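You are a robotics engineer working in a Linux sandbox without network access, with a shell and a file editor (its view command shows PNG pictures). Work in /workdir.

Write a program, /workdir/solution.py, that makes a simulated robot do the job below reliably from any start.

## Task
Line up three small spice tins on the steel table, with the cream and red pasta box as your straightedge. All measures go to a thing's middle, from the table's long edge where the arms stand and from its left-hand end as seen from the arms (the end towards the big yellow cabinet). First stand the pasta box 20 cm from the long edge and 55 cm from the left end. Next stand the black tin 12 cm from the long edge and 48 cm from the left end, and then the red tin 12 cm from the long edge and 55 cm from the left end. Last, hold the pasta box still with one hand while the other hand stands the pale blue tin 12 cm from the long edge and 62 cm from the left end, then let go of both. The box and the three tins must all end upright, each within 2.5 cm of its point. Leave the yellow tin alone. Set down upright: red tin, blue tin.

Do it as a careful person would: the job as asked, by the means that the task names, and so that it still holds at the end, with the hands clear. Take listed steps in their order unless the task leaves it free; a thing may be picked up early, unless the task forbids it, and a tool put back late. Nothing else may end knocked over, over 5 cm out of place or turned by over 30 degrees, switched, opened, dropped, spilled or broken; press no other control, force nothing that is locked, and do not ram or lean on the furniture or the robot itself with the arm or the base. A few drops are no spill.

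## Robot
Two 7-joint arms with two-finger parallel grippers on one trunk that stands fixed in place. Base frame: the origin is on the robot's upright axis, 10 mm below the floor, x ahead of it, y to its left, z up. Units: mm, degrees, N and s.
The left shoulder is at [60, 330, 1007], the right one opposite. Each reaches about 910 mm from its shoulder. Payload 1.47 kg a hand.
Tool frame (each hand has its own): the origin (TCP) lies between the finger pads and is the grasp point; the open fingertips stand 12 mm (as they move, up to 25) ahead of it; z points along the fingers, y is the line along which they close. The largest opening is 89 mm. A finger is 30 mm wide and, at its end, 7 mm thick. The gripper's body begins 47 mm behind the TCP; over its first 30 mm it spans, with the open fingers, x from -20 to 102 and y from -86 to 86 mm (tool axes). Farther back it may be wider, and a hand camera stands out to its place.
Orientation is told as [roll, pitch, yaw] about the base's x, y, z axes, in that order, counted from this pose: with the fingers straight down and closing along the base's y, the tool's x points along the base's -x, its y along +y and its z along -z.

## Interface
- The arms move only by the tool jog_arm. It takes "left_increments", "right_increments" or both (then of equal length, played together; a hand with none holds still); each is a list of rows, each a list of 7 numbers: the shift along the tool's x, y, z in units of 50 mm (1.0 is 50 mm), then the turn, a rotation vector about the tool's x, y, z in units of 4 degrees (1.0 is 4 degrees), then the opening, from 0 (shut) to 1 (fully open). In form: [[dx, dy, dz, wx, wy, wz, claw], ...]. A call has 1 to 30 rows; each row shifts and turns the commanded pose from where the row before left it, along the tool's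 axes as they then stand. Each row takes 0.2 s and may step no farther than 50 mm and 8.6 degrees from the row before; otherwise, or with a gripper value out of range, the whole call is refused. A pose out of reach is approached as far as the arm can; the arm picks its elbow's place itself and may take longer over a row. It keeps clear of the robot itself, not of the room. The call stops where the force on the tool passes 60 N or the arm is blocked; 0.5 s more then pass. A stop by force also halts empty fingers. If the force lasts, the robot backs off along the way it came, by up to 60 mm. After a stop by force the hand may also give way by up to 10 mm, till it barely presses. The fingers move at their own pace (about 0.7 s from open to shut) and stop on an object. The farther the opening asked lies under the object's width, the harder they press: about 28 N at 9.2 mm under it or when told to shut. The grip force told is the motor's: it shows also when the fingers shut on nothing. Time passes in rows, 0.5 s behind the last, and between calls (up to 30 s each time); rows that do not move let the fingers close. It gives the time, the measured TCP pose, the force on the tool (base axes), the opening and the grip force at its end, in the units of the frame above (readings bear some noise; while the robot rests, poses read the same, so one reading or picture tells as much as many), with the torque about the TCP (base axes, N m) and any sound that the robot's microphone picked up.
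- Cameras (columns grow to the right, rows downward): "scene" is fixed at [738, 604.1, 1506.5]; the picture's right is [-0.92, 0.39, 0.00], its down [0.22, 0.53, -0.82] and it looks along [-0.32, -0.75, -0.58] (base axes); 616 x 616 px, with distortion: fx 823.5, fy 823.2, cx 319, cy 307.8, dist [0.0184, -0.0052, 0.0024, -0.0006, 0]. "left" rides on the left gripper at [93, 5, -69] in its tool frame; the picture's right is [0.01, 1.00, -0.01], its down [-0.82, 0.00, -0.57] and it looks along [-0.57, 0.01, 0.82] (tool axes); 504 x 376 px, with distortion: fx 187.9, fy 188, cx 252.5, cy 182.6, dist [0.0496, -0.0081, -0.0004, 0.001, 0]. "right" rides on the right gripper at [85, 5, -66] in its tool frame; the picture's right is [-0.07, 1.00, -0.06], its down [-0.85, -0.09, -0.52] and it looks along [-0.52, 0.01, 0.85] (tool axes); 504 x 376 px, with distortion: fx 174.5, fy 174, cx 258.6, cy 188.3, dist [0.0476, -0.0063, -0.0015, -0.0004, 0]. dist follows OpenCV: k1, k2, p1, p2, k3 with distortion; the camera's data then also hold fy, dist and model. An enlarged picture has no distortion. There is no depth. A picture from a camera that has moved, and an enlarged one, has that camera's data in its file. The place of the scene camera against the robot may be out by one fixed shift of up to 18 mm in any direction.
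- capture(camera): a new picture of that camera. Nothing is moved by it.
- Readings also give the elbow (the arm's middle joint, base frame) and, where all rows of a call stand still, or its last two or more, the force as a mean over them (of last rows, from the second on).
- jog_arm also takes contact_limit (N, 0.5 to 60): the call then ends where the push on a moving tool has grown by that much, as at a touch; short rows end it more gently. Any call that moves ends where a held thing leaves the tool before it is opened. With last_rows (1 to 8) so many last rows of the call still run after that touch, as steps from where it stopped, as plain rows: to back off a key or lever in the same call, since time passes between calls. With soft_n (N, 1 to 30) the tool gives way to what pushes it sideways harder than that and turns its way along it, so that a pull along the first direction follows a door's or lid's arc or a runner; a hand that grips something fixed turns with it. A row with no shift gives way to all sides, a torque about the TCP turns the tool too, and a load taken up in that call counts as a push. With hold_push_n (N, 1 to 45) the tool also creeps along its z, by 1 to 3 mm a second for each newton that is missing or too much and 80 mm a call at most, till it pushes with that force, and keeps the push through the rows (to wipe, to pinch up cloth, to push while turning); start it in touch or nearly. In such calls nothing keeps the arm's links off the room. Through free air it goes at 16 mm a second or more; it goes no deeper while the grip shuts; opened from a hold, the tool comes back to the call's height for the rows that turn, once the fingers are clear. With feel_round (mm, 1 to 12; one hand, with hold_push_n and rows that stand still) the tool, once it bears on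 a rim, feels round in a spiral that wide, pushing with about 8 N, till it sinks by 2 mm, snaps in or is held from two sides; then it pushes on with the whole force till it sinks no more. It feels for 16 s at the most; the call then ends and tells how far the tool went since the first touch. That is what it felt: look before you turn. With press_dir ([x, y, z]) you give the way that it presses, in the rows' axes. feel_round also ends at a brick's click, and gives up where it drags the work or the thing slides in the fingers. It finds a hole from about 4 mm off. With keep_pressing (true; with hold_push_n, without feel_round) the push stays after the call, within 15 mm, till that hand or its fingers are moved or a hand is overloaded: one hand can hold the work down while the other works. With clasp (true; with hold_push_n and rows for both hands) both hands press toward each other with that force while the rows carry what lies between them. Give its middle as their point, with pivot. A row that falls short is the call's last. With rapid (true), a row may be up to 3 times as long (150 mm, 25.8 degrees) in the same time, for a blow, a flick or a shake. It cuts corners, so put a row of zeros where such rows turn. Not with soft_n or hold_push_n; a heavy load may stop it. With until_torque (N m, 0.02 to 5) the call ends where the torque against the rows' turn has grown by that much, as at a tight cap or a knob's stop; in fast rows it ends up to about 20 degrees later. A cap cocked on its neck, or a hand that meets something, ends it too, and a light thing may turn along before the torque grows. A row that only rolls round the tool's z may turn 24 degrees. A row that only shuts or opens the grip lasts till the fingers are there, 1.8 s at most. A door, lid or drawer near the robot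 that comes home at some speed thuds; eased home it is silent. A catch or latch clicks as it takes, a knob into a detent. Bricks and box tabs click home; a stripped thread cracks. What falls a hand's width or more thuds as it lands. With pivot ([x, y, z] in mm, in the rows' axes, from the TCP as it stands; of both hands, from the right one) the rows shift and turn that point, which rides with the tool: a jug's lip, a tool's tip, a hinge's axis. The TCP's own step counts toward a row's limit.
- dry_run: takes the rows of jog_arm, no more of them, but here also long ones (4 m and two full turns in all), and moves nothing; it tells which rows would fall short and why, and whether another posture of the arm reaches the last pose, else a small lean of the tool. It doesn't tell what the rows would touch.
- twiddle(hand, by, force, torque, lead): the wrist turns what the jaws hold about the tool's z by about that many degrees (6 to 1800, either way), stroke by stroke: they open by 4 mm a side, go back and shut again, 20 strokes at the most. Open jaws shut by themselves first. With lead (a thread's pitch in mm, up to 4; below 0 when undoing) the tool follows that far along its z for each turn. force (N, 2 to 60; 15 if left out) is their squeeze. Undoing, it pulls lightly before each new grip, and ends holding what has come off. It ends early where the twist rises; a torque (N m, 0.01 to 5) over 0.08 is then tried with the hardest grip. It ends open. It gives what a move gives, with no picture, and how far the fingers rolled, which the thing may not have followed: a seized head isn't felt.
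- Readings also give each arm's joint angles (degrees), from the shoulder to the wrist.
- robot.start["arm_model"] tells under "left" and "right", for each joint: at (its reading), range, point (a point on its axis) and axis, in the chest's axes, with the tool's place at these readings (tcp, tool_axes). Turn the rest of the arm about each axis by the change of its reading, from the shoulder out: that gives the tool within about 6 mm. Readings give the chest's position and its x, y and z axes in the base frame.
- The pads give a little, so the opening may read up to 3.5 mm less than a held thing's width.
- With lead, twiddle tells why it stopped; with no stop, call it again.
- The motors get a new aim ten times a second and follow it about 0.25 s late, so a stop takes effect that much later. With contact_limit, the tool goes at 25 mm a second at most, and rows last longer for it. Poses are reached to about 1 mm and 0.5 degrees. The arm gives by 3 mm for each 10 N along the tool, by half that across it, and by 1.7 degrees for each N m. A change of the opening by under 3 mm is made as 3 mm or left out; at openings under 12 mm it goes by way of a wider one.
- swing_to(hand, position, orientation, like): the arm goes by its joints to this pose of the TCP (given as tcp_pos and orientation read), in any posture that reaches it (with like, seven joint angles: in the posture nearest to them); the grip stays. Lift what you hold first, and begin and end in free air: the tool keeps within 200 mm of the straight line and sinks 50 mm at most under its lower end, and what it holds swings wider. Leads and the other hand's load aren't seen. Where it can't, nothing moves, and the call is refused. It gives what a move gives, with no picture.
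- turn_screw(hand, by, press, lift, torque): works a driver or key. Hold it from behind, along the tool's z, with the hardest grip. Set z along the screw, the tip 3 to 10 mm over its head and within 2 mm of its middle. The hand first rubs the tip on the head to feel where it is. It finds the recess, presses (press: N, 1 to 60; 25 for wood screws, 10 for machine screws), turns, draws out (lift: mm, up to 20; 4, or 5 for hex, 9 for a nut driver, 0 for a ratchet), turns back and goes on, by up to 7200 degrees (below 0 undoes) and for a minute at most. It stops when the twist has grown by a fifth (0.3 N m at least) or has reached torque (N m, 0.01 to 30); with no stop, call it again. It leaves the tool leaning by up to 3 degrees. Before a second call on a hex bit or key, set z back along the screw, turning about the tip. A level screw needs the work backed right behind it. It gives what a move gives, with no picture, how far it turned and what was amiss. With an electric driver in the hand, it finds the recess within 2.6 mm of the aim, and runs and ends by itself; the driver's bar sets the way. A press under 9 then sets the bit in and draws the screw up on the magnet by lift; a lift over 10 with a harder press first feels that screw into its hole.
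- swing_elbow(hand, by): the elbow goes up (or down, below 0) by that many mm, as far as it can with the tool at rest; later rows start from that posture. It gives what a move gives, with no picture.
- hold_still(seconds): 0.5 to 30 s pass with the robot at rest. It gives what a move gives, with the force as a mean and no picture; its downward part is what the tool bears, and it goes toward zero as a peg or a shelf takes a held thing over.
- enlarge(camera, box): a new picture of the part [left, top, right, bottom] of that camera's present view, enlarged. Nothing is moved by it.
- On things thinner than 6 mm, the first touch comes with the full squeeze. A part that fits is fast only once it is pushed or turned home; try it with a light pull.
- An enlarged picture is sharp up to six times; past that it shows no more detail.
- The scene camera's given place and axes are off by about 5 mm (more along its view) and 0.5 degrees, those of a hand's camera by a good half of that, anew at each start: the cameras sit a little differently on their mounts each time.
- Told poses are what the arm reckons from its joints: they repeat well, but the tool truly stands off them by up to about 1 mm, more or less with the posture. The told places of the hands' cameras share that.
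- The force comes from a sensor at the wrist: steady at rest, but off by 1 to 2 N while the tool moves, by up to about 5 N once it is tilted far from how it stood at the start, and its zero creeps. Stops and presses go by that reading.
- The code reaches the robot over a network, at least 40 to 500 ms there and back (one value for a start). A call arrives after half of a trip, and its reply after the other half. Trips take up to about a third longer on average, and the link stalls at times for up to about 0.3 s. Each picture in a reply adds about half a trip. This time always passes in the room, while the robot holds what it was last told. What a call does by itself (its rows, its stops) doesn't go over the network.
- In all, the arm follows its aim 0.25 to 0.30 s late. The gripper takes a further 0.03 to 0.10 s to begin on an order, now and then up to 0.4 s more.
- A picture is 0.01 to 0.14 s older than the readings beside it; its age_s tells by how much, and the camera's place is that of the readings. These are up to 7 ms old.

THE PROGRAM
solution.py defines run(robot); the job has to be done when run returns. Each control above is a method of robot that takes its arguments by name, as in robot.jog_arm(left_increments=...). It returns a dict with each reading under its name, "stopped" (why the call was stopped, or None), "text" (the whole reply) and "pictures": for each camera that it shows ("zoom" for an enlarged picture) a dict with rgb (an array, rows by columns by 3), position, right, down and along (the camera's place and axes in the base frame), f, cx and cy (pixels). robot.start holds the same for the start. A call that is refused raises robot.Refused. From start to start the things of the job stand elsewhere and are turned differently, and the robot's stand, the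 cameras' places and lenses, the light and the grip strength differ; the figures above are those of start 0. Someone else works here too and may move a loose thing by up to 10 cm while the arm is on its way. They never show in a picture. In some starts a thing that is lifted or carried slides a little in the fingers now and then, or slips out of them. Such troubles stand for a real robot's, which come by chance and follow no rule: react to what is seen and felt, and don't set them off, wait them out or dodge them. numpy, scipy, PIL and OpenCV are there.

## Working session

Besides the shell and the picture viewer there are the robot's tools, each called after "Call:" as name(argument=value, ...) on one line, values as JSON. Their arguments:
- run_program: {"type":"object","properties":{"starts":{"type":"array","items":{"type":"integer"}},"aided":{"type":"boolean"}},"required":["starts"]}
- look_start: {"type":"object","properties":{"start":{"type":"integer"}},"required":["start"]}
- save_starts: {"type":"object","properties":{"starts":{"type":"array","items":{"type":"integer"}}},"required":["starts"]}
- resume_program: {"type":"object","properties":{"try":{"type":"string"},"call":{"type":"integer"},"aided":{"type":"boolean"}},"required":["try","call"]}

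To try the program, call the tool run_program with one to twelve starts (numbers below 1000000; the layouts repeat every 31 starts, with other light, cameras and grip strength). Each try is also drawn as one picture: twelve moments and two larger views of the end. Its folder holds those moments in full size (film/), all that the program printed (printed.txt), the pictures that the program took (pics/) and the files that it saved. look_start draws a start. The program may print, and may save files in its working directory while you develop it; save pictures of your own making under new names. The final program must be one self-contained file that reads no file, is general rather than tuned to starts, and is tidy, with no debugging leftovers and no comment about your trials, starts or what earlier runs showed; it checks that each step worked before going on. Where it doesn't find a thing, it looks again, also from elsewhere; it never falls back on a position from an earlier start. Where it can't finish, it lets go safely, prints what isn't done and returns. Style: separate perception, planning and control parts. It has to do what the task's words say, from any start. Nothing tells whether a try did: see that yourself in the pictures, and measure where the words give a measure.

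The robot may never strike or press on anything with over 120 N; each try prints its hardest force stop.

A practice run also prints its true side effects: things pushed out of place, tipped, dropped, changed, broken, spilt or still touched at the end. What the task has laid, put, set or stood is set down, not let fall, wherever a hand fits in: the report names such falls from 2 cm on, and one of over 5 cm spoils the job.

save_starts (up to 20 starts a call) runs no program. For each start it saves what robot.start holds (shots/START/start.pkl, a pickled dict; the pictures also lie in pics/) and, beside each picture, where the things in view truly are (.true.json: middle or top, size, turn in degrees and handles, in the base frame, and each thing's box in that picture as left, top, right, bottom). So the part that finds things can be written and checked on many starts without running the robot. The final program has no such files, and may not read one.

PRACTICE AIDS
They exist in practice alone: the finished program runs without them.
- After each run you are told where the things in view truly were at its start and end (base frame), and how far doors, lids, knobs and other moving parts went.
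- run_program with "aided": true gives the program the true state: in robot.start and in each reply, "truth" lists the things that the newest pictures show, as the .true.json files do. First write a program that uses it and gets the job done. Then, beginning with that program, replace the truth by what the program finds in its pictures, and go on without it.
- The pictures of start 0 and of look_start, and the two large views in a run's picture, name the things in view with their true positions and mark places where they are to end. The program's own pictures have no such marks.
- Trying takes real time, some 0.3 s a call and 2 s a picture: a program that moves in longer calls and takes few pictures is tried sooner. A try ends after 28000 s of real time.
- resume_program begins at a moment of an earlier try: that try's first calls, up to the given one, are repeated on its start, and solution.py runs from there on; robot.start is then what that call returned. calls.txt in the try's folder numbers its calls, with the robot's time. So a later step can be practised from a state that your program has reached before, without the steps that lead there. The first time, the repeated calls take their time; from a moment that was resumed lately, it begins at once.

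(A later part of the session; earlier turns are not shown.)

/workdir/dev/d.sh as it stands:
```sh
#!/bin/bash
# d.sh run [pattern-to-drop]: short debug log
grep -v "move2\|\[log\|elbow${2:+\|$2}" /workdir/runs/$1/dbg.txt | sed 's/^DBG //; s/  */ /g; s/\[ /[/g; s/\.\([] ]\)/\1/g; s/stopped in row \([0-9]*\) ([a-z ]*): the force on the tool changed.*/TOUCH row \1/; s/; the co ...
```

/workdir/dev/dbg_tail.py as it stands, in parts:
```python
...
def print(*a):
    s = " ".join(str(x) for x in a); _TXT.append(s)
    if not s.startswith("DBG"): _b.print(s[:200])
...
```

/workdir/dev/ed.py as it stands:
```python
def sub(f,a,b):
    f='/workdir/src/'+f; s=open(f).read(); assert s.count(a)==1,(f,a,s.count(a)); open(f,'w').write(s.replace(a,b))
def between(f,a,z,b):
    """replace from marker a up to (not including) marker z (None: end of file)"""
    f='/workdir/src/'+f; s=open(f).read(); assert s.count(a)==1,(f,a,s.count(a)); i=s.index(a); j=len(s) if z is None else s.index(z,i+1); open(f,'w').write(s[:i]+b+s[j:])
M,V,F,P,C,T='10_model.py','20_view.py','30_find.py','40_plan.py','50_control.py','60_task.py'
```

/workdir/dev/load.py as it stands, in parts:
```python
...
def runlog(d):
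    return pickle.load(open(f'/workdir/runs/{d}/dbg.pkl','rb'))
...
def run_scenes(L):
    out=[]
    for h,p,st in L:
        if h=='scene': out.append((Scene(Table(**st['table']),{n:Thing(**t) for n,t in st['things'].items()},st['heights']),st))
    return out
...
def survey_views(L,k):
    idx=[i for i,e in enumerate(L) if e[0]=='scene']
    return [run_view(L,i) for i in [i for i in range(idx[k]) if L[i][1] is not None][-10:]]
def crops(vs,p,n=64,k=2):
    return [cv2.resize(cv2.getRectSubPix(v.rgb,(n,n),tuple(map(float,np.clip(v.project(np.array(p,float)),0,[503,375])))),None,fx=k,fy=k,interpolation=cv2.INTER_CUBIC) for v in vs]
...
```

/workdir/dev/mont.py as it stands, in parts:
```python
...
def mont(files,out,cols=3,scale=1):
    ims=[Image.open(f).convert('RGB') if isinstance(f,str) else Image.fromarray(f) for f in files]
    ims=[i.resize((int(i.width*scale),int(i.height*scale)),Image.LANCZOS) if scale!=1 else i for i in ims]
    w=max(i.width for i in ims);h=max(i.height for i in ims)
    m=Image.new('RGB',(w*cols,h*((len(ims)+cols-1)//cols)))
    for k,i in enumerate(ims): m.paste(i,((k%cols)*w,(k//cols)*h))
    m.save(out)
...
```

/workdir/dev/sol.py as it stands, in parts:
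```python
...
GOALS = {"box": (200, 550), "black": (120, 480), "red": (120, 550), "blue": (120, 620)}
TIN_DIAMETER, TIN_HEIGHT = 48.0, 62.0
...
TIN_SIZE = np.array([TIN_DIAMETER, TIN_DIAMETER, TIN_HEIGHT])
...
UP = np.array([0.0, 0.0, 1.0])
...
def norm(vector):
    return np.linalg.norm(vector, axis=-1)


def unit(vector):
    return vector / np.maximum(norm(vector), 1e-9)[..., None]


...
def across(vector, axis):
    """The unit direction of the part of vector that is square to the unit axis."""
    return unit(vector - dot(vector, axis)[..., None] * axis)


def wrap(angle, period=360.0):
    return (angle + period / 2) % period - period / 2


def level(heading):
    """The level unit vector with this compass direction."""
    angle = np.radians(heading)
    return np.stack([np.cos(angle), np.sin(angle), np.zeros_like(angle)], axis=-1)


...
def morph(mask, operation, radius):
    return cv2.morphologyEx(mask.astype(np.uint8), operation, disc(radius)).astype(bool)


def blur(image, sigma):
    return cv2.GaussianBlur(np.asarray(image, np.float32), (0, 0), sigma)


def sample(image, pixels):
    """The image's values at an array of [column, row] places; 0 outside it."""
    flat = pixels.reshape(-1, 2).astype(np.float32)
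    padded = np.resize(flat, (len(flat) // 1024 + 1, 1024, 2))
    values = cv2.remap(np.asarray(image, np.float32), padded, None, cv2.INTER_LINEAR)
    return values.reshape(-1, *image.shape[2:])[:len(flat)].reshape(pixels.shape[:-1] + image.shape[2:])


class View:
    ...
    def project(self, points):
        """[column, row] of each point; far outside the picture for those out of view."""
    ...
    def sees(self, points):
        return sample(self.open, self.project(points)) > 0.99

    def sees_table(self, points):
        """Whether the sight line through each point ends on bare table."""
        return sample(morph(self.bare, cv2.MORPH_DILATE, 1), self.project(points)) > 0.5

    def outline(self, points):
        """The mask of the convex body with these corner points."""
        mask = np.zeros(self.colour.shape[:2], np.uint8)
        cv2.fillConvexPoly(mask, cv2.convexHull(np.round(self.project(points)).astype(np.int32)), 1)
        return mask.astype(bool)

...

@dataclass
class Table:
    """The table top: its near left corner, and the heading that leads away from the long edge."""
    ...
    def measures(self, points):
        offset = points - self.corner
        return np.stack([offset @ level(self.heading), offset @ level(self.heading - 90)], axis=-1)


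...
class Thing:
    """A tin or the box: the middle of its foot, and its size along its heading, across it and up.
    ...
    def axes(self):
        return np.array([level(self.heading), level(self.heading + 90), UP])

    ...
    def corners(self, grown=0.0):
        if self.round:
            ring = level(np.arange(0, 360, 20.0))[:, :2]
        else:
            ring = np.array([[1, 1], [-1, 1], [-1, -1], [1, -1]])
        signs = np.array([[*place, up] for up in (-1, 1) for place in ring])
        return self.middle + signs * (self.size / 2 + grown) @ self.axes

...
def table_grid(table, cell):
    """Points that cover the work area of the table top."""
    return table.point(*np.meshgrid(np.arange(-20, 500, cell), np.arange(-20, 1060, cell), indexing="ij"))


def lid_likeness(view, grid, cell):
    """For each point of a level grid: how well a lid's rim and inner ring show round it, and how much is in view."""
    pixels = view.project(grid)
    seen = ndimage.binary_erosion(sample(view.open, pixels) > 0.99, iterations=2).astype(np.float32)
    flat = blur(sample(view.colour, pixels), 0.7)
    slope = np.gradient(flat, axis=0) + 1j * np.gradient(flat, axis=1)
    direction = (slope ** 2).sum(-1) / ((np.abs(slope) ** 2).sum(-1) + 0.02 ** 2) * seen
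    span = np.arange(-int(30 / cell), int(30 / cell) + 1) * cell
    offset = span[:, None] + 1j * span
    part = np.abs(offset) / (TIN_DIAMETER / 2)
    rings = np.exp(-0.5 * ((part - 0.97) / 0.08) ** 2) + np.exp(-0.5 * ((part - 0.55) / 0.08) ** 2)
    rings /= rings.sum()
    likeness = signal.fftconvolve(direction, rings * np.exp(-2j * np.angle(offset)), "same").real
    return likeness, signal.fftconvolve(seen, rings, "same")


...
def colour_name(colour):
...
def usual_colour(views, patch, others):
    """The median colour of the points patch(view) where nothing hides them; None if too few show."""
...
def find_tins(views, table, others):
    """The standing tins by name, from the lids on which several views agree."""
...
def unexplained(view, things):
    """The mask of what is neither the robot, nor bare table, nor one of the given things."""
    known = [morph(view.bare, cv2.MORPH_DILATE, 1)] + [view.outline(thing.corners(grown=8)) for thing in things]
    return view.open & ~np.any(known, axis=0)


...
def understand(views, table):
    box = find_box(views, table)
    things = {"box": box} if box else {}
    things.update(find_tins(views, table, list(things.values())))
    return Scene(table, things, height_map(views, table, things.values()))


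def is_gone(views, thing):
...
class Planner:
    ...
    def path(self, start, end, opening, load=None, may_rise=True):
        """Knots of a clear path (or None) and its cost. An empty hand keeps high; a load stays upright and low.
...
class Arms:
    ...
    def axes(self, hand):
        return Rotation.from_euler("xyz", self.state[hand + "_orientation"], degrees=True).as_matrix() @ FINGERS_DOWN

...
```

Call:
run_program(starts=[1,5,9,12,15,34], aided=true)

```text
start 1: the program ran to its end; ended at 239 s after 149 calls; force stops 0; side effects: anice tipped; peperoncino tipped; picture: runs/014_start1/film.png
truly, at the start (base frame, mm): pasta box middle [679.0, 36.0, 992.0], turned 84.0 degrees; sorting table edge top [572.0, -336.0, 899.0], turned 84.0 degrees; pepper tin middle [654.0, 176.0, 930.0], turned 157.0 degrees; chilli powder tin middle [515.0, 22.0, 930.0], turned -28.0 degrees; aniseed tin middle [576.0, -332.0, 930.0], turned -44.0 degrees
truly, at the end (base frame, mm): pasta box middle [679.0, 36.0, 992.0], turned 84.0 degrees; sorting table edge top [572.0, -336.0, 899.0], turned 84.0 degrees; pepper tin middle [654.0, 176.0, 930.0], turned 157.0 degrees; chilli powder tin middle [577.0, 93.0, 922.0], turned -80.0 degrees; aniseed tin middle [610.0, -329.0, 923.0], turned -25.0 degrees
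the hand did not get round the black tin

start 5: the program ran to its end; ended at 267 s after 150 calls; force stops 0; side effects: anice tipped; picture: runs/014_start5/film.png
truly, at the start (base frame, mm): pasta box middle [674.0, 187.0, 980.0], turned 87.0 degrees; sorting table edge top [570.0, -296.0, 892.0], turned 87.0 degrees; pepper tin middle [564.0, 243.0, 923.0], turned -173.0 degrees; chilli powder tin middle [536.0, 159.0, 923.0], turned 166.0 degrees; aniseed tin middle [532.0, -295.0, 923.0], turned -146.0 degrees
truly, at the end (base frame, mm): pasta box middle [674.0, 187.0, 980.0], turned 87.0 degrees; sorting table edge top [570.0, -296.0, 892.0], turned 87.0 degrees; pepper tin middle [564.0, 243.0, 923.0], turned -173.0 degrees; chilli powder tin middle [536.0, 158.0, 923.0], turned 166.0 degrees; aniseed tin middle [607.0, -258.0, 916.0], turned 134.0 degrees
the red tin was held up on its way and set down
the hand did not get round the black tin

start 9: the program ran to its end; ended at 249 s after 156 calls; force stops 0; side effects: none; picture: runs/014_start9/film.png
truly, at the start (base frame, mm): pasta box middle [685.0, 147.0, 988.0], turned 90.0 degrees; sorting table edge top [533.0, -298.0, 900.0], turned 90.0 degrees; pepper tin middle [528.0, 166.0, 931.0], turned -83.0 degrees; chilli powder tin middle [468.0, 55.0, 931.0], turned -43.0 degrees; aniseed tin middle [600.0, -350.0, 931.0], turned 70.0 degrees; passata bottle middle [606.0, 335.0, 1010.0], turned -99.0 degrees
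truly, at the end (base frame, mm): pasta box middle [685.0, 147.0, 988.0], turned 90.0 degrees; sorting table edge top [533.0, -298.0, 900.0], turned 90.0 degrees; pepper tin middle [528.0, 166.0, 931.0], turned -83.0 degrees; chilli powder tin middle [467.0, 54.0, 931.0], turned -54.0 degrees; aniseed tin middle [568.0, -310.0, 931.0], turned 84.0 degrees; passata bottle middle [606.0, 335.0, 1010.0], turned -99.0 degrees
the pale blue tin was held up on its way and set down
the red tin was held up on its way and set down
the hand did not get round the black tin

start 12: the program ran to its end; ended at 317 s after 160 calls; force stops 0; side effects: pepe tipped; anice tipped; picture: runs/014_start12/film.png
truly, at the start (base frame, mm): pasta box middle [647.0, 256.0, 990.0], turned 93.0 degrees; sorting table edge top [573.0, -247.0, 893.0], turned 93.0 degrees; pepper tin middle [504.0, 128.0, 924.0], turned 79.0 degrees; chilli powder tin middle [483.0, 48.0, 924.0], turned -145.0 degrees; aniseed tin middle [641.0, -224.0, 924.0], turned -13.0 degrees
truly, at the end (base frame, mm): pasta box middle [647.0, 256.0, 990.0], turned 93.0 degrees; sorting table edge top [573.0, -247.0, 893.0], turned 93.0 degrees; pepper tin middle [549.0, 225.0, 917.0], turned 98.0 degrees; chilli powder tin middle [504.0, -40.0, 924.0], turned -146.0 degrees; aniseed tin middle [598.0, -210.0, 917.0], turned -19.0 degrees
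the red tin is not where it was

start 15: the program ran to its end; ended at 308 s after 175 calls; force stops 0; side effects: pepe tipped; anice tipped; peperoncino tipped; picture: runs/014_start15/film.png
truly, at the start (base frame, mm): pasta box middle [622.0, 183.0, 985.0], turned 89.0 degrees; sorting table edge top [581.0, -262.0, 890.0], turned 89.0 degrees; pepper tin middle [529.0, 233.0, 921.0], turned -49.0 degrees; chilli powder tin middle [497.0, 42.0, 921.0], turned -9.0 degrees; aniseed tin middle [534.0, -319.0, 921.0], turned -65.0 degrees
truly, at the end (base frame, mm): pasta box middle [622.0, 183.0, 985.0], turned 89.0 degrees; sorting table edge top [581.0, -262.0, 890.0], turned 89.0 degrees; pepper tin middle [637.0, 337.0, 914.0], turned -20.0 degrees; chilli powder tin middle [559.0, -47.0, 914.0], turned -44.0 degrees; aniseed tin middle [541.0, -242.0, 914.0], turned -17.0 degrees

start 34: the program ran to its end; ended at 262 s after 148 calls; force stops 0; side effects: peperoncino tipped; picture: runs/014_start34/film.png
truly, at the start (base frame, mm): pasta box middle [736.0, 279.0, 990.0], turned 92.0 degrees; sorting table edge top [632.0, -239.0, 899.0], turned 92.0 degrees; pepper tin middle [606.0, 325.0, 930.0], turned -19.0 degrees; chilli powder tin middle [531.0, 173.0, 930.0], turned 158.0 degrees; aniseed tin middle [658.0, -232.0, 930.0], turned -76.0 degrees; passata bottle middle [634.0, -401.0, 1009.0], turned -51.0 degrees
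truly, at the end (base frame, mm): pasta box middle [736.0, 279.0, 990.0], turned 92.0 degrees; sorting table edge top [632.0, -239.0, 899.0], turned 92.0 degrees; pepper tin middle [606.0, 325.0, 930.0], turned -19.0 degrees; chilli powder tin middle [647.0, 128.0, 923.0], turned 161.0 degrees; aniseed tin middle [656.0, -232.0, 930.0], turned -85.0 degrees; passata bottle middle [634.0, -401.0, 1009.0], turned -51.0 degrees
the pale blue tin was held up on its way and set down
the hand did not get round the black tin
```

```bash
cd /workdir && for s in 5 9 34; do echo == $s; W=190 dev/d.sh 014_start$s 'confirm\|scene' | grep -A14 "LAY" | grep -v "^--" | grep "LAY\|strain\|TOUCH\|held\|round\|stopped" ; done | head -70; grep -h "DBG LAY" runs/014_*/dbg.txt
```

```text
== 5
LAY blue 604.0 -258.0 224 [538 -294 934 30 -25] [596 -266 925 44 65]
strain 8 29 [0.4 0.3 0 ]
strain 16 29 [1.3 0.1 -0.7]
strain 24 29 [1.8 0.2 -1.3]
strain 29 29 [2.1 0.5 -2.2]
LAY red 605.0 29.0 201 [539 151 934 -60 -19] [595 25 924 21 71]
strain 8 42 [-0.5 -0 0.1]
strain 16 42 [-1.1 0.1 0.3]
strain 24 42 [-0.3 0.4 1.5]
LAY black 565.0 366.0 238 [564 252 931 -97 83] [561 360 927 -122 -7]
move 204.9 left [564 252 931 -97 83] [0.2 -0.1 5 0 -0.4] [-1.9, 2.2, 7.8] 66.5 0.1 [-4 38 -19 98 73 110 -142] TOUCH row 10
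the hand did not get round the black tin
== 9
LAY blue 551.0 -300.0 6 [586 -356 938 22 77] [559 -299 933 6 -13]
move 64.7 right [562 -321 964 43 77] [-0.2 -0.7 1.4 0.2 -0.2] [0.3, 0.1, 0.3] 46.4 20.9 [2 0 -22 142 103 63 -142] TOUCH row 13
strain 8 34 [0.4 -0.2 1.6]
move 67.0 right [555 -313 964 35 52] [0.1 -5.1 2.6 9.5 22.5] [-0.2, 0.2, -1.1] 46.4 21.3 [2 -2 -22 142 100 62 -140] TOUCH row 5
strain 10 34 [0.1 0.2 0.2]
move 69.2 right [556 -312 964 32 45] [0.5 -5.3 4.6 11.9 26.1] [-0.2, -0.3, -1.1] 46.4 21.1 [3 -4 -20 142 98 56 -136] TOUCH row 3
strain 11 34 [-0.3 -0.1 0.2]
move 71.2 right [556 -311 964 30 41] [1.1 -5.3 4.9 12.4 27.5] [-0.3, 0.1, -1.6] 46.4 20.4 [3 -5 -19 142 97 52 -134] TOUCH row 3
strain 11 34 [-0.1 0.2 -0.3]
LAY red 483.0 -38.0 174 [473 53 940 -8 -19] [472 -37 931 -6 71]
strain 8 30 [-0.3 1.1 2.9]
move 149.1 right [473 53 932 -8 -19] [0.5 0.1 30 0.1 -0.1] [0.3, 0.1, 0.3] 46.4 21.6 [40 30 -4 75 15 88 41] TOUCH row 8
the red tin was held up on its way and set down
LAY black 492.0 149.0 257 [523 175 937 -67 83] [491 141 933 -103 -7]
move 189.4 left [523 175 937 -67 83] [-0.2 0.1 8.1 0.4 -0.1] [-0.3, -1.0, 1.1] 65.9 0.0 [-28 8 20 140 98 74 -149] TOUCH row 9
the hand did not get round the black tin
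== 34
LAY blue 621.0 -115.0 185 [654 -223 942 105 -43] [611 -116 934 5 47]
move 65.7 left [595 -181 964 94 -43] [53.1 -37 7.2 10 -0.2] [0.5, -0.3, 2.3] 47.1 22.9 [22 52 28 61 9 37 132] TOUCH row 4
strain 1 57 [-0.4 -0.1 2.8]
move 69.7 left [654 -223 934 105 -43] [-0.6 0.1 37.6 -0.5 -0.1] [0.0, 0.3, 1.8] 47.1 23.2 [24 54 27 57 9 39 134] TOUCH row 5
LAY red 649.0 126.0 250 [528 183 942 98 -43] [646 117 934 70 47]
strain 8 33 [0.1 0.2 0.3]
strain 16 33 [-0.1 0.1 -0.3]
strain 24 33 [-0.1 0.3 0 ]
LAY black 551.0 429.0 51 [598 318 939 52 83] [556 435 935 51 -7]
move 202.8 left [598 318 939 52 83] [-0.2 0.3 4.4 -0.2 0 ] [-0.5, 0.4, 1.5] 66.0 0.0 [-8 21 36 128 -102 88 144] TOUCH row 10
the hand did not get round the black tin
DBG LAY blue 626.0 -337.0 65 [ 566. -342.  936.   37.   77.] [ 629. -330.  932.   65.  -13.]
DBG LAY red 578.0 94.0 190 [519.  26. 939.  45. -19.] [567.  92. 930.  10.  71.]
DBG LAY black 633.0 204.0 255 [653. 186. 936. -98.  83.] [ 631.  197.  932. -105.   -7.]
DBG LAY blue 595.0 -209.0 71 [ 634. -233.  932.   45.   77.] [ 598. -202.  927.   71.  -13.]
DBG LAY red 642.0 35.0 184 [486.  40. 935. -60. -13.] [631.  34. 924.   4.  77.]
DBG LAY black 549.0 226.0 190 [506. 135. 935.  68. -13.] [538. 224. 924.  10.  77.]
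DBG LAY blue 539.0 -246.0 72 [ 526. -329.  926.   37.   77.] [ 541. -239.  921.   72.  -13.]
DBG LAY red 560.0 -44.0 226 [496.  50. 928.  97. -43.] [553. -51. 920.  46.  47.]
DBG LAY black 638.0 333.0 70 [523. 223. 926.  60.  71.] [641. 341. 921.  70. -19.]
DBG LAY blue 621.0 -115.0 185 [ 654. -223.  942.  105.  -43.] [ 611. -116.  934.    5.   47.]
DBG LAY red 649.0 126.0 250 [528. 183. 942.  98. -43.] [646. 117. 934.  70.  47.]
DBG LAY black 551.0 429.0 51 [598. 318. 939.  52.  83.] [556. 435. 935.  51.  -7.]
DBG LAY blue 604.0 -258.0 224 [ 538. -294.  934.   30.  -25.] [ 596. -266.  925.   44.   65.]
DBG LAY red 605.0 29.0 201 [539. 151. 934. -60. -19.] [595.  25. 924.  21.  71.]
DBG LAY black 565.0 366.0 238 [564. 252. 931. -97.  83.] [ 561.  360.  927. -122.   -7.]
DBG LAY blue 551.0 -300.0 6 [ 586. -356.  938.   22.   77.] [ 559. -299.  933.    6.  -13.]
DBG LAY red 483.0 -38.0 174 [473.  53. 940.  -8. -19.] [472. -37. 931.  -6.  71.]
DBG LAY black 492.0 149.0 257 [523. 175. 937. -67.  83.] [ 491.  141.  933. -103.   -7.]
```

```bash
cd /workdir && cat > dev/lying.py <<'E'
from load import *
CASES=[('014_start1',{'blue':(610,-329,65),'red':(577,93,190)},(2,3)),
('014_start5',{'blue':(607,-258,224)},(2,3)),
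('014_start12',{'blue':(598,-210,71),'black':(549,225,188)},(2,3)),
('014_start15',{'blue':(541,-242,73),'red':(559,-47,226),'black':(637,337,70)},(2,3)),
('014_start34',{'red':(647,128,251)},(2,3)),
('013_start32',{'black':(687,-65,-29)},(-4,-3,-2,-1)),
('013_start40',{'red':(444,35,111)},(-4,-3,-2,-1)),
('008_start2',{'black':(638,217,63)},(-4,-3,-2,-1))]
def cached(run,k):
    f=f'/tmp/views_{run}_{k}.pkl'
    if not os.path.exists(f):
        L=runlog(run); pickle.dump((survey_views(L,k),run_scenes(L)[k][0]),open(f,'wb'))
    return pickle.load(open(f,'rb'))
E
cd dev && cat mont.py && python3 - <<'E'
from lying import *
ims=[]
for run,tins,ks in CASES:
    vs,sc=cached(run,ks[0])
    for n,(x,y,h) in tins.items():
        p=np.array([x,y,sc.table.top+24.])
        order=sorted(vs,key=lambda v:(not v.sees(p[None])[0],norm(v.origin-p)))[:6]
        ims+=crops(order,p,56,3)
        print(run,n,list(sc.things))
mont(ims[:36],6,'/workdir/dev/m0.png'); mont(ims[36:],6,'/workdir/dev/m1.png')
E
```

```text
import sys
from PIL import Image
def mont(files,out,cols=3,scale=1):
    ims=[Image.open(f).convert('RGB') if isinstance(f,str) else Image.fromarray(f) for f in files]
    ims=[i.resize((int(i.width*scale),int(i.height*scale)),Image.LANCZOS) if scale!=1 else i for i in ims]
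    w=max(i.width for i in ims);h=max(i.height for i in ims)
    m=Image.new('RGB',(w*cols,h*((len(ims)+cols-1)//cols)))
    for k,i in enumerate(ims): m.paste(i,((k%cols)*w,(k//cols)*h))
    m.save(out)
if __name__=='__main__':
    mont(sys.argv[4:],sys.argv[1],int(sys.argv[2]),float(sys.argv[3]))
014_start1 blue ['box', 'black', 'yellow']
014_start1 red ['box', 'black', 'yellow']
014_start5 blue ['box', 'yellow', 'red', 'black']
014_start12 blue ['box', 'red', 'yellow']
014_start12 black ['box', 'red', 'yellow']
014_start15 blue ['box', 'yellow']
014_start15 red ['box', 'yellow']
014_start15 black ['box', 'yellow']
014_start34 red ['box', 'blue', 'yellow', 'black']
013_start32 black ['box', 'blue', 'yellow', 'red']
013_start40 red ['box', 'black', 'yellow', 'blue']
008_start2 black ['red', 'blue', 'yellow', 'box']Traceback (most recent call last):
  File "<stdin>", line 10, in <module>
  File "/workdir/dev/mont.py", line 7, in mont
    m=Image.new('RGB',(w*cols,h*((len(ims)+cols-1)//cols)))
                                  ~~~~~~~~^~~~~
TypeError: unsupported operand type(s) for +: 'int' and 'str'
```

```bash
cd /workdir/dev && python3 - <<'E'
from lying import *
ims=[]
for run,tins,ks in CASES:
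    vs,sc=cached(run,ks[0])
    for n,(x,y,h) in tins.items():
        p=np.array([x,y,sc.table.top+24.])
        order=sorted(vs,key=lambda v:(not v.sees(p[None])[0],norm(v.origin-p)))[:6]
        ims+=crops(order,p,50,3)
mont(ims,'/workdir/dev/m0.png',12)
E
```

```text
(no output)
```

View /workdir/dev/m0.png

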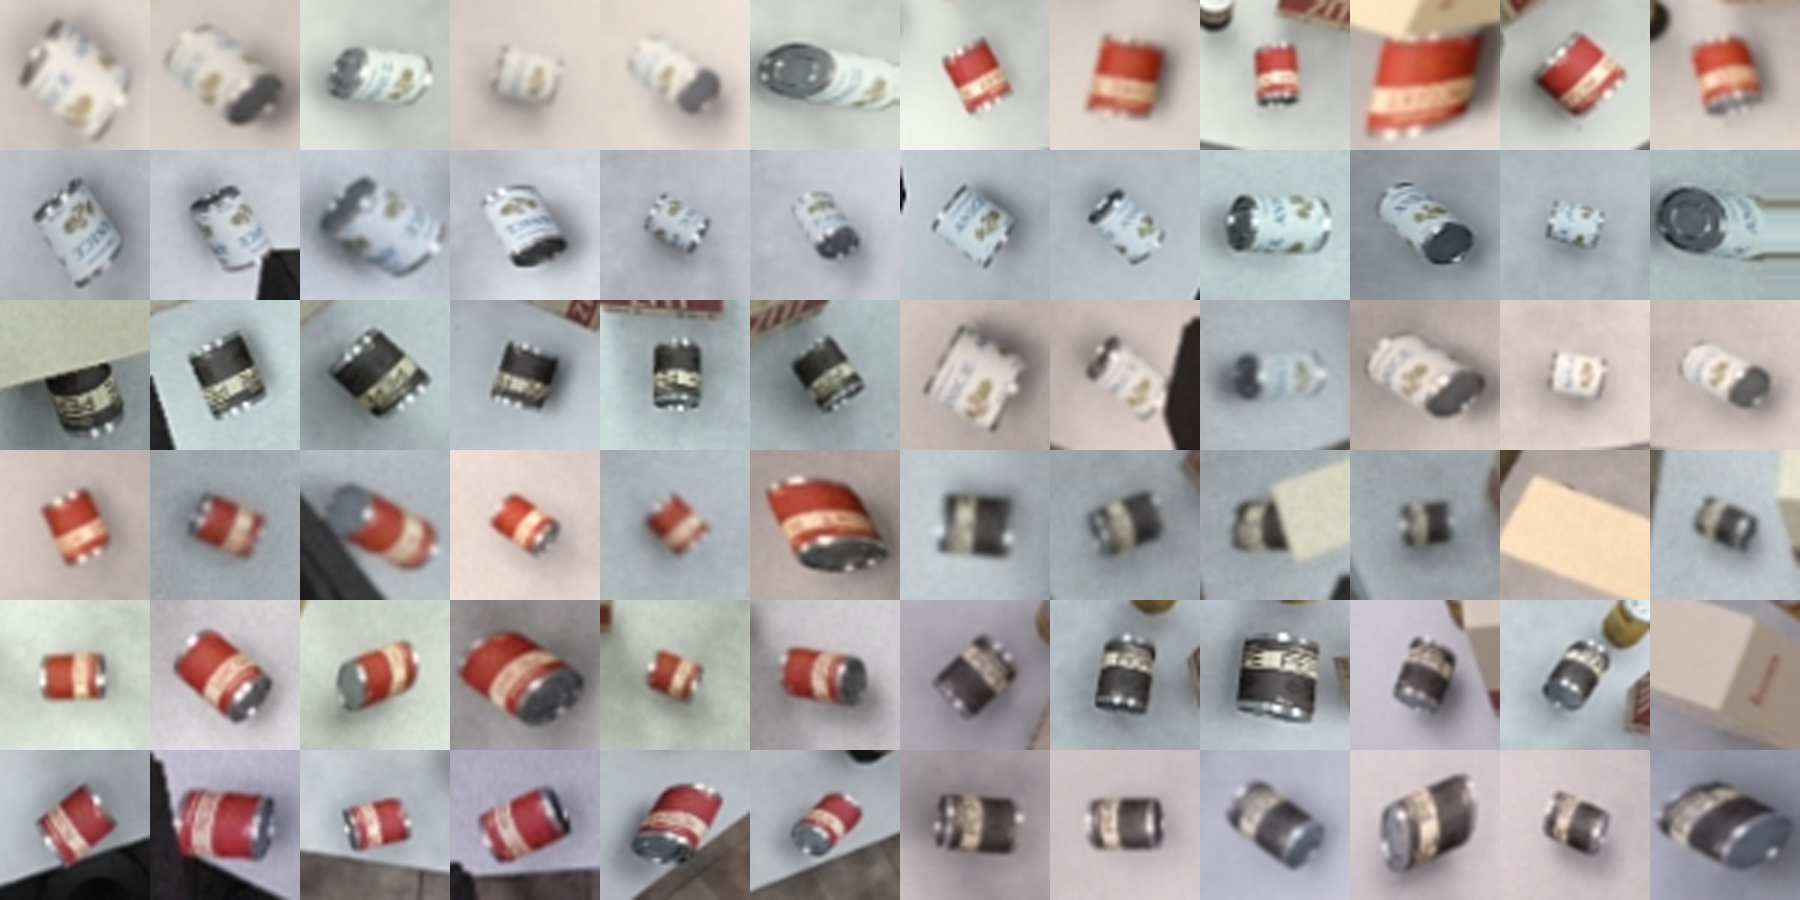

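```bash
cd /workdir/dev && python3 - <<'E'
from ed import *
sub(F,'''def lid_likeness(view, grid, cell):
    """For each point of a level grid: how well a lid's rim and inner ring show round it, and how much is in view."""
    pixels = view.project(grid)
    seen = ndimage.binary_erosion(sample(view.open, pixels) > 0.99, iterations=2).astype(np.float32)
    flat = blur(sample(view.colour, pixels), 0.7)
    slope = np.gradient(flat, axis=0) + 1j * np.gradient(flat, axis=1)
    direction = (slope ** 2).sum(-1) / ((np.abs(slope) ** 2).sum(-1) + 0.02 ** 2) * seen
''','''def edge_directions(image):
    """At each pixel the square of the complex direction (rows real) across the edge there; near 0 without an edge."""
    soft = blur(image, 0.7)
    slope = np.gradient(soft, axis=0) + 1j * np.gradient(soft, axis=1)
    return (slope ** 2).sum(-1) / ((np.abs(slope) ** 2).sum(-1) + 0.02 ** 2)


def lid_likeness(view, grid, cell):
    """For each point of a level grid: how well a lid's rim and inner ring show round it, and how much is in view."""
    pixels = view.project(grid)
    seen = ndimage.binary_erosion(sample(view.open, pixels) > 0.99, iterations=2).astype(np.float32)
    direction = edge_directions(sample(view.colour, pixels)) * seen
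''')
sub(F,'''@dataclass
class Scene:''','''def outline_likeness(views, middles, headings):
    """How well the rims and sides of a lying tin show, for each of these middles with its heading."""
    turn = np.radians(np.concatenate([np.linspace(-66, 66, 5)] * 2 + [np.repeat([-90, 90], 5)]))[:, None]
    lengthwise = np.concatenate([np.repeat([-0.47, 0.47], 5)] + [np.linspace(-0.36, 0.36, 5)] * 2)[:, None]
    middle, axis = middles[:, None], level(headings)[:, None]
    likeness = seen = 0
    for view in views:
        front = across(view.origin - middle, axis)
        outward = np.cos(turn) * front + np.sin(turn) * np.cross(axis, front)
        points = middle + lengthwise * TIN_HEIGHT * axis + outward * TIN_DIAMETER / 2
        pixels = view.project(points)
        along = view.project(points + np.where(np.abs(lengthwise) > 0.4, np.cross(axis, outward), axis)) - pixels
        edges = edge_directions(view.colour)
        edge = sample(np.dstack([edges.real, edges.imag]), pixels) @ [1, 1j]
        shown = sample(view.open, pixels) > 0.99
        likeness = likeness + (shown * (edge * (unit(along) @ [1, 1j]) ** 2).real).mean(axis=1)
        seen = seen + shown.mean(axis=1)
    return likeness / np.maximum(seen, 4)


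def lying_shapes(views, table, others):
    """The few lying tins that best explain small blobs on the table, each with its likeness."""
    grid = table_grid(table, 4.0) + TIN_DIAMETER / 2 * UP
    covered = sum(sample(unexplained(view, others), view.project(grid)) for view in views)
    blobs = covered > 1.5 + 2 * sum(view.sees_table(grid) for view in views)
    middles = grid[morph(blobs, cv2.MORPH_ERODE, 3) & (blur(blobs, 10) < 0.75)]
    headings = np.arange(0, 180, 15.0)
    likeness = outline_likeness(views, np.repeat(middles, len(headings), axis=0), np.tile(headings, len(middles)))
    likeness = likeness.reshape(-1, len(headings))
    nudges = np.array(list(product(range(-4, 5), range(-4, 5), [0], range(-10, 11, 2))))
    for _ in range(min(len(middles), 5)):
        at, way = np.unravel_index(likeness.argmax(), likeness.shape)
        likeness[norm(middles - middles[at]) < 40] = -1
        poses = [*middles[at], headings[way]] + nudges
        finer = outline_likeness(views, poses[:, :3], poses[:, 3])
        x, y, _, heading = poses[finer.argmax()]
        yield Thing("tin", np.array([x, y, table.top]), TIN_SIZE[::-1], heading, lying=True), finer.max()


@dataclass
class Scene:''')
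E
python3 - <<'E'
from lying import *
for run,tins,ks in CASES:
  for k in ks[:2]:
    vs,sc=cached(run,k); t=time.time()
    out=list(lying_shapes(vs,sc.table,list(sc.things.values()))); s=f'{run} {k} {time.time()-t:.1f}s '
    for th,l in out:
        m=[(n,v) for n,v in tins.items() if norm(th.foot[:2]-v[:2])<25]
        s+= f' | {m[0][0]} {l:.2f} {th.foot[:2]-m[0][1][:2]} {wrap(th.heading-m[0][1][2],180):.0f}' if m else f' | ({l:.2f})'
    print(s)
E
```

```text
014_start1 2 2.0s  | red 0.70 [-2.1 -2.5] -1 | blue 0.50 [-2.9 -3.8] 1 | (0.46) | (0.41) | (0.40)
014_start1 3 1.8s  | red 0.69 [-1.1 -1.5] -1 | blue 0.46 [-3.9 -3.8] -1 | (0.42) | (0.39) | (0.37)
014_start5 2 1.9s  | (0.39) | (0.41) | blue 0.40 [-3.8 -7.5] 1 | (0.34) | (0.34)
014_start5 3 1.8s  | (0.45) | blue 0.41 [-2.8 -7.5] 1 | (0.35) | (0.37) | (0.33)
014_start12 2 2.1s  | black 0.54 [ 2.3 -1.7] 1 | blue 0.46 [-2.1 -4.9] -2 | (0.41) | (0.38) | (0.35)
014_start12 3 2.1s  | black 0.55 [-1.7 -1.7] -1 | blue 0.46 [ 0.9 -5.9] 0 | (0.34) | (0.34) | (0.33)
014_start15 2 2.0s  | red 0.65 [-1.2 -3.2] 1 | black 0.50 [1.2 2.7] 3 | blue 0.50 [-1.8 -2.9] -2 | (0.44) | (0.41)
014_start15 3 1.9s  | red 0.67 [-1.2 -3.2] -1 | black 0.52 [0.2 2.7] -3 | blue 0.48 [-0.9 -6. ] -2 | (0.37) | (0.42)
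014_start34 2 2.3s  | red 0.69 [-2.9 -1.7] 0 | (0.49) | (0.39) | (0.40) | (0.33)
014_start34 3 2.2s  | red 0.67 [-3.8 -1.7] 0 | (0.47) | (0.43) | (0.39) | (0.37)
013_start32 -4 1.9s  | black 0.45 [ 0.6 -2.7] 1 | (0.43) | (0.42) | (0.42) | (0.41)
013_start32 -3 1.8s  | black 0.45 [ 1.6 -3.1] 1 | (0.43) | (0.39) | (0.38) | (0.33)
013_start40 -4 2.0s  | red 0.65 [-0.7  0.2] 0 | (0.41) | (0.36) | (0.35) | (0.41)
013_start40 -3 2.0s  | red 0.64 [-0.7  2.2] 0 | (0.48) | (0.46) | (0.46) | (0.55)
008_start2 -4 2.0s  | black 0.63 [-2.2 -4.7] 1 | (0.43) | (0.39) | (0.41) | (0.37)
008_start2 -3 2.0s  | black 0.63 [-1.2 -4.9] 1 | (0.38) | (0.37) | (0.35) | (0.36)
```

```bash
cd /workdir/dev && cat > /tmp/f.py <<'E'
import sys; sys.path.insert(0,'/workdir/dev')
from lying import *
def feats(vs,th,others):
    ring=[]; ins=[]
    for v in vs:
        body=v.outline(th.corners()); halo=v.outline(th.corners(grown=12))&~body
        un=unexplained(v,others)
        ring.append([(halo&un).sum(),(halo&(un|v.bare)).sum()])
    ring=np.array(ring); r=np.mean([a/b for a,b in ring if b>10] or [1])
    def end(v):
        s=unit(v.origin-th.middle)@th.axes[0]
        d=th.middle+np.sign(s)*31*th.axes[0]+(level(np.arange(0,360,15.))[:,:2]*10)@th.axes[1:]
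        return d[:24*int(abs(s)>.35)+1]
    e=usual_colour(vs,end,others)
    def zone(a,b):
        def f(v):
            front=across(v.origin-th.middle,th.axes[0]); t=np.radians(np.linspace(-50,50,11))[:,None]
            return th.middle+(np.cos(t)*front+np.sin(t)*np.cross(th.axes[0],front))*24+np.linspace(a,b,6)[:,None,None]*62*th.axes[0]
        return usual_colour(vs,f,others)
    return r,e,zone(.05,.25),zone(-.25,-.05)
np.set_printoptions(precision=2)
ims=[]
for run,tins,ks in CASES:
  for k in ks[1:2]:
    vs,sc=cached(run,k); others=list(sc.things.values())
    for th,l in lying_shapes(vs,sc.table,others):
        m=[(n,v) for n,v in tins.items() if norm(th.foot[:2]-v[:2])<25]
        if m and abs(wrap(th.heading-m[0][1][2]))>90: th.heading+=180
        r,e,a,b=feats(vs,th,others)
        print(run[-9:],f'{m[0][0] if m else "-":5} {l:.2f} ring {r:.2f} end',e,'hi',a,'lo',b) if m or r<.65 else None
        ims+=crops([min(vs,key=lambda v:(not v.sees(th.middle[None])[0],norm(v.origin-th.middle)))],th.middle,50,2)
mont(ims,'/workdir/dev/m0.png',10)
E
python3 /tmp/f.py
```

```text
14_start1 red   0.69 ring 0.34 end [-0.57 -0.01 -0.04] hi [-0.1   0.19  0.21] lo [-0.69  0.8   0.56]
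14_start1 blue  0.46 ring 0.12 end [-0.58 -0.03 -0.05] hi [-0.01 -0.04 -0.03] lo [-0.14 -0.01  0.03]
14_start5 blue  0.41 ring 0.19 end [-0.71 -0.02 -0.04] hi [-0.05 -0.04 -0.04] lo [-0.05 -0.02  0.01]
4_start12 black 0.55 ring 0.17 end [-0.52 -0.03 -0.05] hi [-0.31  0.06  0.17] lo [-1.08  0.07  0.09]
4_start12 blue  0.46 ring 0.12 end [-0.67 -0.04 -0.06] hi [ 0.08 -0.04 -0.03] lo [ 0.05 -0.01  0.02]
4_start15 red   0.67 ring 0.17 end [-0.77 -0.03 -0.04] hi [-0.06  0.2   0.24] lo [-0.66  0.74  0.56]
4_start15 black 0.52 ring 0.16 end [-0.64  0.01  0.01] hi [-0.23  0.06  0.14] lo [-0.85  0.06  0.09]
4_start15 blue  0.48 ring 0.14 end [-0.6  -0.02 -0.05] hi [ 0.1  -0.04 -0.03] lo [ 0.02 -0.01  0.03]
4_start34 red   0.67 ring 0.20 end [-0.78 -0.02 -0.02] hi [-0.13  0.19  0.24] lo [-0.76  0.75  0.56]
3_start32 black 0.45 ring 0.25 end [-0.72 -0.04 -0.05] hi [-0.25  0.06  0.13] lo [-0.86  0.07  0.08]
3_start40 red   0.64 ring 0.46 end [-0.68 -0.04 -0.05] hi [-0.07  0.21  0.21] lo [-0.65  0.81  0.4 ]
3_start40 -     0.48 ring 0.57 end [-1.38  0.01 -0.03] hi [-1.33  0.01 -0.02] lo [-1.43  0.02 -0.02]
3_start40 -     0.46 ring 0.59 end [-1.29  0.01 -0.01] hi [-1.16  0.02 -0.01] lo [-1.17  0.02 -0.01]
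3_start40 -     0.46 ring 0.50 end [-1.32  0.02 -0.02] hi [-1.32  0.01 -0.02] lo [-1.32  0.01 -0.03]
3_start40 -     0.55 ring 0.55 end [-0.78  0.31  0.36] hi [-1.31  0.21 -0.1 ] lo [-1.31  0.25 -0.24]
08_start2 black 0.63 ring 0.15 end [-0.55 -0.04 -0.08] hi [-0.14  0.04  0.11] lo [-0.8   0.06  0.03]
08_start2 -     0.38 ring 0.59 end [-1.15 -0.   -0.04] hi [-1.45  0.01 -0.04] lo [-1.53  0.01 -0.04]
08_start2 -     0.37 ring 0.57 end [-1.22  0.01 -0.04] hi [-1.28  0.01 -0.04] lo [-1.27  0.01 -0.04]
08_start2 -     0.35 ring 0.56 end [-0.6   0.05 -0.01] hi [-0.64  0.27  0.32] lo [-0.63  0.28  0.37]
08_start2 -     0.36 ring 0.60 end [-1.19  0.   -0.04] hi [-1.38  0.   -0.04] lo [-1.35  0.   -0.04]
```

View /workdir/dev/m0.png

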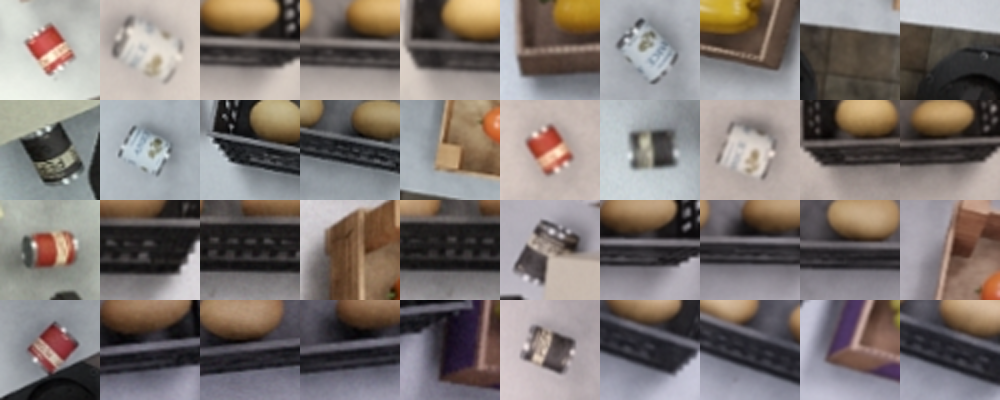

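```bash
cd /workdir/dev && python3 - <<'E'
from ed import *
between(F,'def outline_likeness(','@dataclass\nclass Scene:','''def facing_wall(view, middle, axis, lengthwise, turns):
    """Points on a lying tin's wall, by their part of its length from the middle and their angle from the camera."""
    front, angle = across(view.origin - middle, axis), np.radians(turns)[..., None]
    outward = np.cos(angle) * front + np.sin(angle) * np.cross(axis, front)
    return middle + lengthwise[..., None] * TIN_HEIGHT * axis + outward * TIN_DIAMETER / 2


def outline_likeness(views, middles, headings):
    """How well the rims and sides of a lying tin show, for each of these middles with its heading."""
    rims = [(end, turn, 0, 1) for end in (-0.47, 0.47) for turn in np.linspace(-66, 66, 5)]
    sides = [(part, turn, 0.01, 0) for turn in (-90, 90) for part in np.linspace(-0.36, 0.36, 5)]
    parts, turns, part_steps, turn_steps = np.transpose(rims + sides)
    likeness = seen = 0
    for view in views:
        pixels, onward = (view.project(facing_wall(view, middles[:, None], level(headings)[:, None], *places))
                          for places in ((parts, turns), (parts + part_steps, turns + turn_steps)))
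        edges = edge_directions(view.colour)
        edge = sample(np.dstack([edges.real, edges.imag]), pixels) @ [1, 1j]
        shown = sample(view.open, pixels) > 0.99
        likeness = likeness + (shown * (edge * (unit(onward - pixels) @ [1, 1j]) ** 2).real).mean(axis=1)
        seen = seen + shown.mean(axis=1)
    return likeness / np.maximum(seen, 4)


def lying_shapes(views, table, others):
    """The lying tins that would best explain the small blobs on the table, with no regard to colour."""
    grid = table_grid(table, 4.0) + TIN_DIAMETER / 2 * UP
    covered = sum(sample(unexplained(view, others), view.project(grid)) for view in views)
    blobs = (covered > 1.5 + 2 * sum(view.sees_table(grid) for view in views)) & (table.measures(grid) > 0).all(axis=-1)
    inside = morph(blobs, cv2.MORPH_ERODE, 3) & (blur(blobs, 10) < 0.75)
    poses = np.array([[*middle, heading] for middle in grid[inside] for heading in range(0, 180, 15)]).reshape(-1, 4)
    promise = outline_likeness(views, poses[:, :3], poses[:, 3]) - 0.5 * np.repeat(blur(blobs, 10)[inside], 12)
    nudges = np.array(list(product(range(-4, 5), range(-4, 5), [0], range(-10, 11, 2))))
    for _ in range(min(len(poses), 8)):
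        near = poses[promise.argmax()] + nudges
        promise[norm(poses[:, :3] - near.mean(axis=0)[:3]) < 35] = -np.inf
        likeness = outline_likeness(views, near[:, :3], near[:, 3])
        x, y, _, heading = near[likeness.argmax()]
        if likeness.max() > 0.3:
            yield Thing("tin", np.array([x, y, table.top]), TIN_SIZE[::-1], heading, lying=True)


def has_steel_ends(views, tin, others):
    def end_face(view):
        facing = unit(view.origin - tin.middle) @ tin.axes[0]
        ring = level(np.linspace(0, 360, 24 if abs(facing) > 0.35 else 1))[:, :2] @ tin.axes[1:] * TIN_DIAMETER / 5
        return tin.middle + np.sign(facing) * TIN_HEIGHT / 2 * tin.axes[0] + ring

    colour = usual_colour(views, end_face, others)
    return colour is not None and norm(colour[1:]) < 0.15 and -1.05 < colour[0] < -0.3


def find_lying_tins(views, table, others):
    """The tins that lie on their sides, by name. The label is paler towards the lid than towards the bottom."""
    def zone_colour(tin, towards):
        parts, turns = np.meshgrid(towards * np.linspace(0.05, 0.25, 6), np.linspace(-50, 50, 11))
        return usual_colour(views, lambda view: facing_wall(view, tin.middle, tin.axes[0], parts, turns), others)

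    tins = {}
    for tin in lying_shapes(views, table, others):
        upper, lower = zone_colour(tin, 1), zone_colour(tin, -1)
        if upper is None or lower is None or not has_steel_ends(views, tin, others):
            continue
        if (upper - lower) @ [1, 0, -3] < 0:
            upper, lower, tin = lower, upper, replace(tin, heading=tin.heading + 180)
        # A wall that faces up is better lit than an upright one.
        name = colour_name(lower - [0.3, 0, 0])
        if name and upper[0] > -0.5:
            tins.setdefault(name, replace(tin, name=name))
    return tins


''')
sub(F,'''    things.update(find_tins(views, table, list(things.values())))
''','''    things.update(find_tins(views, table, list(things.values())))
    if any(name not in things for name in GOALS if name != "box"):
        things = {**find_lying_tins(views, table, list(things.values())), **things}
''')
E
python3 - <<'E'
from lying import *
for run,tins,ks in CASES:
  for k in ks:
    vs,sc=cached(run,k); t=time.time()
    out=find_lying_tins(vs,sc.table,list(sc.things.values())); s=f'{run} {k} {time.time()-t:.1f}s '
    for n in set(out)|set(tins):
        s+= f' | {n} {out[n].foot[:2]-tins[n][:2]} {wrap(out[n].heading-tins[n][2]):.0f}' if n in out and n in tins else f' | {n} '+('FALSE' if n in out else 'MISSED')
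    print(s)
E
```

```text
014_start1 2 2.1s  | red MISSED | blue [-2.9 -3.8] 1
014_start1 3 2.0s  | red [-1.1 -1.5] -1 | blue [-3.9 -3.8] -1
014_start5 2 2.1s  | blue [-3.8 -7.5] 1
014_start5 3 1.9s  | blue [-2.8 -7.5] 1
014_start12 2 2.2s  | black MISSED | blue [-2.1 -4.9] -2
014_start12 3 2.1s  | black [-1.7 -1.7] -1 | blue [ 0.9 -5.9] 0
014_start15 2 2.0s  | red [-1.2 -3.2] 1 | black [1.2 2.7] 3 | blue [-1.8 -2.9] -2
014_start15 3 2.0s  | red [-1.2 -3.2] -1 | black [0.2 2.7] -3 | blue [-0.9 -6. ] -2
014_start34 2 2.4s  | red [-2.9 -1.7] 0
014_start34 3 2.3s  | red [-2.8 -1.7] 0
013_start32 -4 1.9s  | black [ 0.6 -2.7] 1
013_start32 -3 1.9s  | black [ 1.6 -3.1] 1
013_start32 -2 1.9s  | black [ 0.6 -2.1] 1
013_start32 -1 2.0s  | black [-4.9  0.7] 1
013_start40 -4 2.2s  | red [-0.7  0.2] 0
013_start40 -3 2.2s  | red [-0.7  2.2] 0
013_start40 -2 2.2s  | red [ 0.3 -2.8] 0
013_start40 -1 2.3s  | red [ 0.3 -2.8] 0
008_start2 -4 2.4s  | black [-2.2 -4.7] 1
008_start2 -3 2.4s  | black [-1.2 -4.9] 1
008_start2 -2 2.4s  | black [-2.2 -4.7] 1
008_start2 -1 2.5s  | black [-1.2 -4.7] 1
```

```bash
cd /workdir/dev && nproc && cat > /tmp/fp.py <<'E'
import sys; sys.path.insert(0,'/workdir/dev')
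from lying import *
from multiprocessing import Pool
cv2.setNumThreads(1)
def one(run):
    L=runlog(run); s=run
    for k in (0,-1):
        vs=survey_views(L,k); sc=run_scenes(L)[k][0]
        for label,others in (('all',list(sc.things.values())),('boxonly',[t for t in sc.things.values() if t.name=='box'])):
            for n,t in find_lying_tins(vs,sc.table,others).items():
                s+=f' | {k} {label} {n} {t.foot[:2]} {outline_likeness(vs,t.middle[None],np.array([t.heading]))[0]:.2f} near '+str([m for m,o in sc.things.items() if norm(o.foot-t.foot)<40])
    return s
runs=[os.path.basename(d) for d in sorted(glob.glob('/workdir/runs/01[123]_*'))]
with Pool(4) as p: print('\n'.join(p.map(one,runs)))
E
OMP_NUM_THREADS=1 OPENBLAS_NUM_THREADS=1 python3 /tmp/fp.py
```

```text
2
011_start17 | -1 boxonly blue [ 516.9 -124.8] 0.36 near ['black']
011_start18 | -1 boxonly blue [593.1 -96. ] 0.33 near ['black']
011_start3 | -1 boxonly blue [616.8 -14.4] 0.30 near ['black']
011_start4
011_start6 | -1 boxonly black [616.  -51.7] 0.35 near ['black'] | -1 boxonly blue [ 606.3 -176.2] 0.30 near ['blue']
011_start8 | 0 boxonly blue [ 650. -311.] 0.31 near ['blue']
012_start1 | 0 boxonly blue [ 576.4 -340.6] 0.33 near ['blue'] | -1 boxonly blue [ 568.5 -269.3] 0.32 near ['blue']
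012_start11 | 0 boxonly blue [ 628.8 -174.9] 0.31 near ['blue'] | -1 boxonly blue [524.5  41.1] 0.33 near ['black']
012_start12
012_start15 | 0 boxonly blue [ 533.3 -316.7] 0.39 near ['blue'] | -1 boxonly blue [572.3 -37.2] 0.34 near ['black']
012_start19 | 0 boxonly blue [ 650.3 -389.7] 0.32 near ['blue']
012_start33 | 0 boxonly blue [ 500.8 -315.2] 0.31 near ['blue']
012_start35
012_start37
012_start47 | 0 boxonly blue [ 580.4 -493.5] 0.31 near ['blue'] | -1 boxonly red [ 556.2 -178.8] 0.34 near ['red']
012_start48 | 0 boxonly blue [ 556.7 -345.6] 0.33 near ['blue'] | -1 boxonly black [ 515.5 -122.3] 0.34 near ['black'] | -1 boxonly blue [ 490.2 -274.6] 0.32 near ['blue']
012_start5 | 0 boxonly blue [ 531.3 -300.6] 0.34 near ['blue'] | 0 boxonly black [560.3 248.6] 0.33 near ['black'] | -1 boxonly black [ 563.3 -213.3] 0.34 near ['blue']
012_start9
013_start31 | 0 all black [949.1 319.4] 0.32 near [] | 0 boxonly blue [550.  222.5] 0.32 near ['black'] | -1 boxonly black [ 556.5 -221.6] 0.31 near ['blue']
013_start32 | 0 boxonly blue [ 574.6 -333.7] 0.31 near ['blue'] | -1 all black [682.1 -64.3] 0.47 near [] | -1 boxonly black [682.1 -64.3] 0.47 near [] | -1 boxonly blue [ 575.6 -336.7] 0.35 near ['blue']
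013_start34
013_start36 | 0 boxonly blue [ 532.3 -297.6] 0.34 near ['blue'] | -1 boxonly blue [573.  -69.5] 0.34 near ['black']
013_start38 | 0 boxonly blue [ 618.  -395.7] 0.33 near ['blue'] | -1 boxonly blue [605.  -45.6] 0.33 near ['black'] | -1 boxonly black [ 597.3 -116.3] 0.33 near ['red']
013_start39 | -1 boxonly blue [604.3 -67.6] 0.32 near ['red']
013_start40 | 0 boxonly blue [ 600.2 -353.4] 0.32 near ['blue'] | -1 all red [444.3  32.2] 0.66 near [] | -1 boxonly red [444.3  32.2] 0.66 near [] | -1 boxonly blue [ 598.2 -353.4] 0.31 near ['blue']
013_start41
013_start44 | -1 boxonly blue [571.9 -86.3] 0.34 near ['black'] | -1 boxonly black [ 568.4 -147.3] 0.33 near ['red']
013_start45 | -1 boxonly blue [559.6 -13.1] 0.30 near ['black']
013_start66
013_start78 | -1 boxonly blue [ 542.9 -252.7] 0.34 near ['blue']
```

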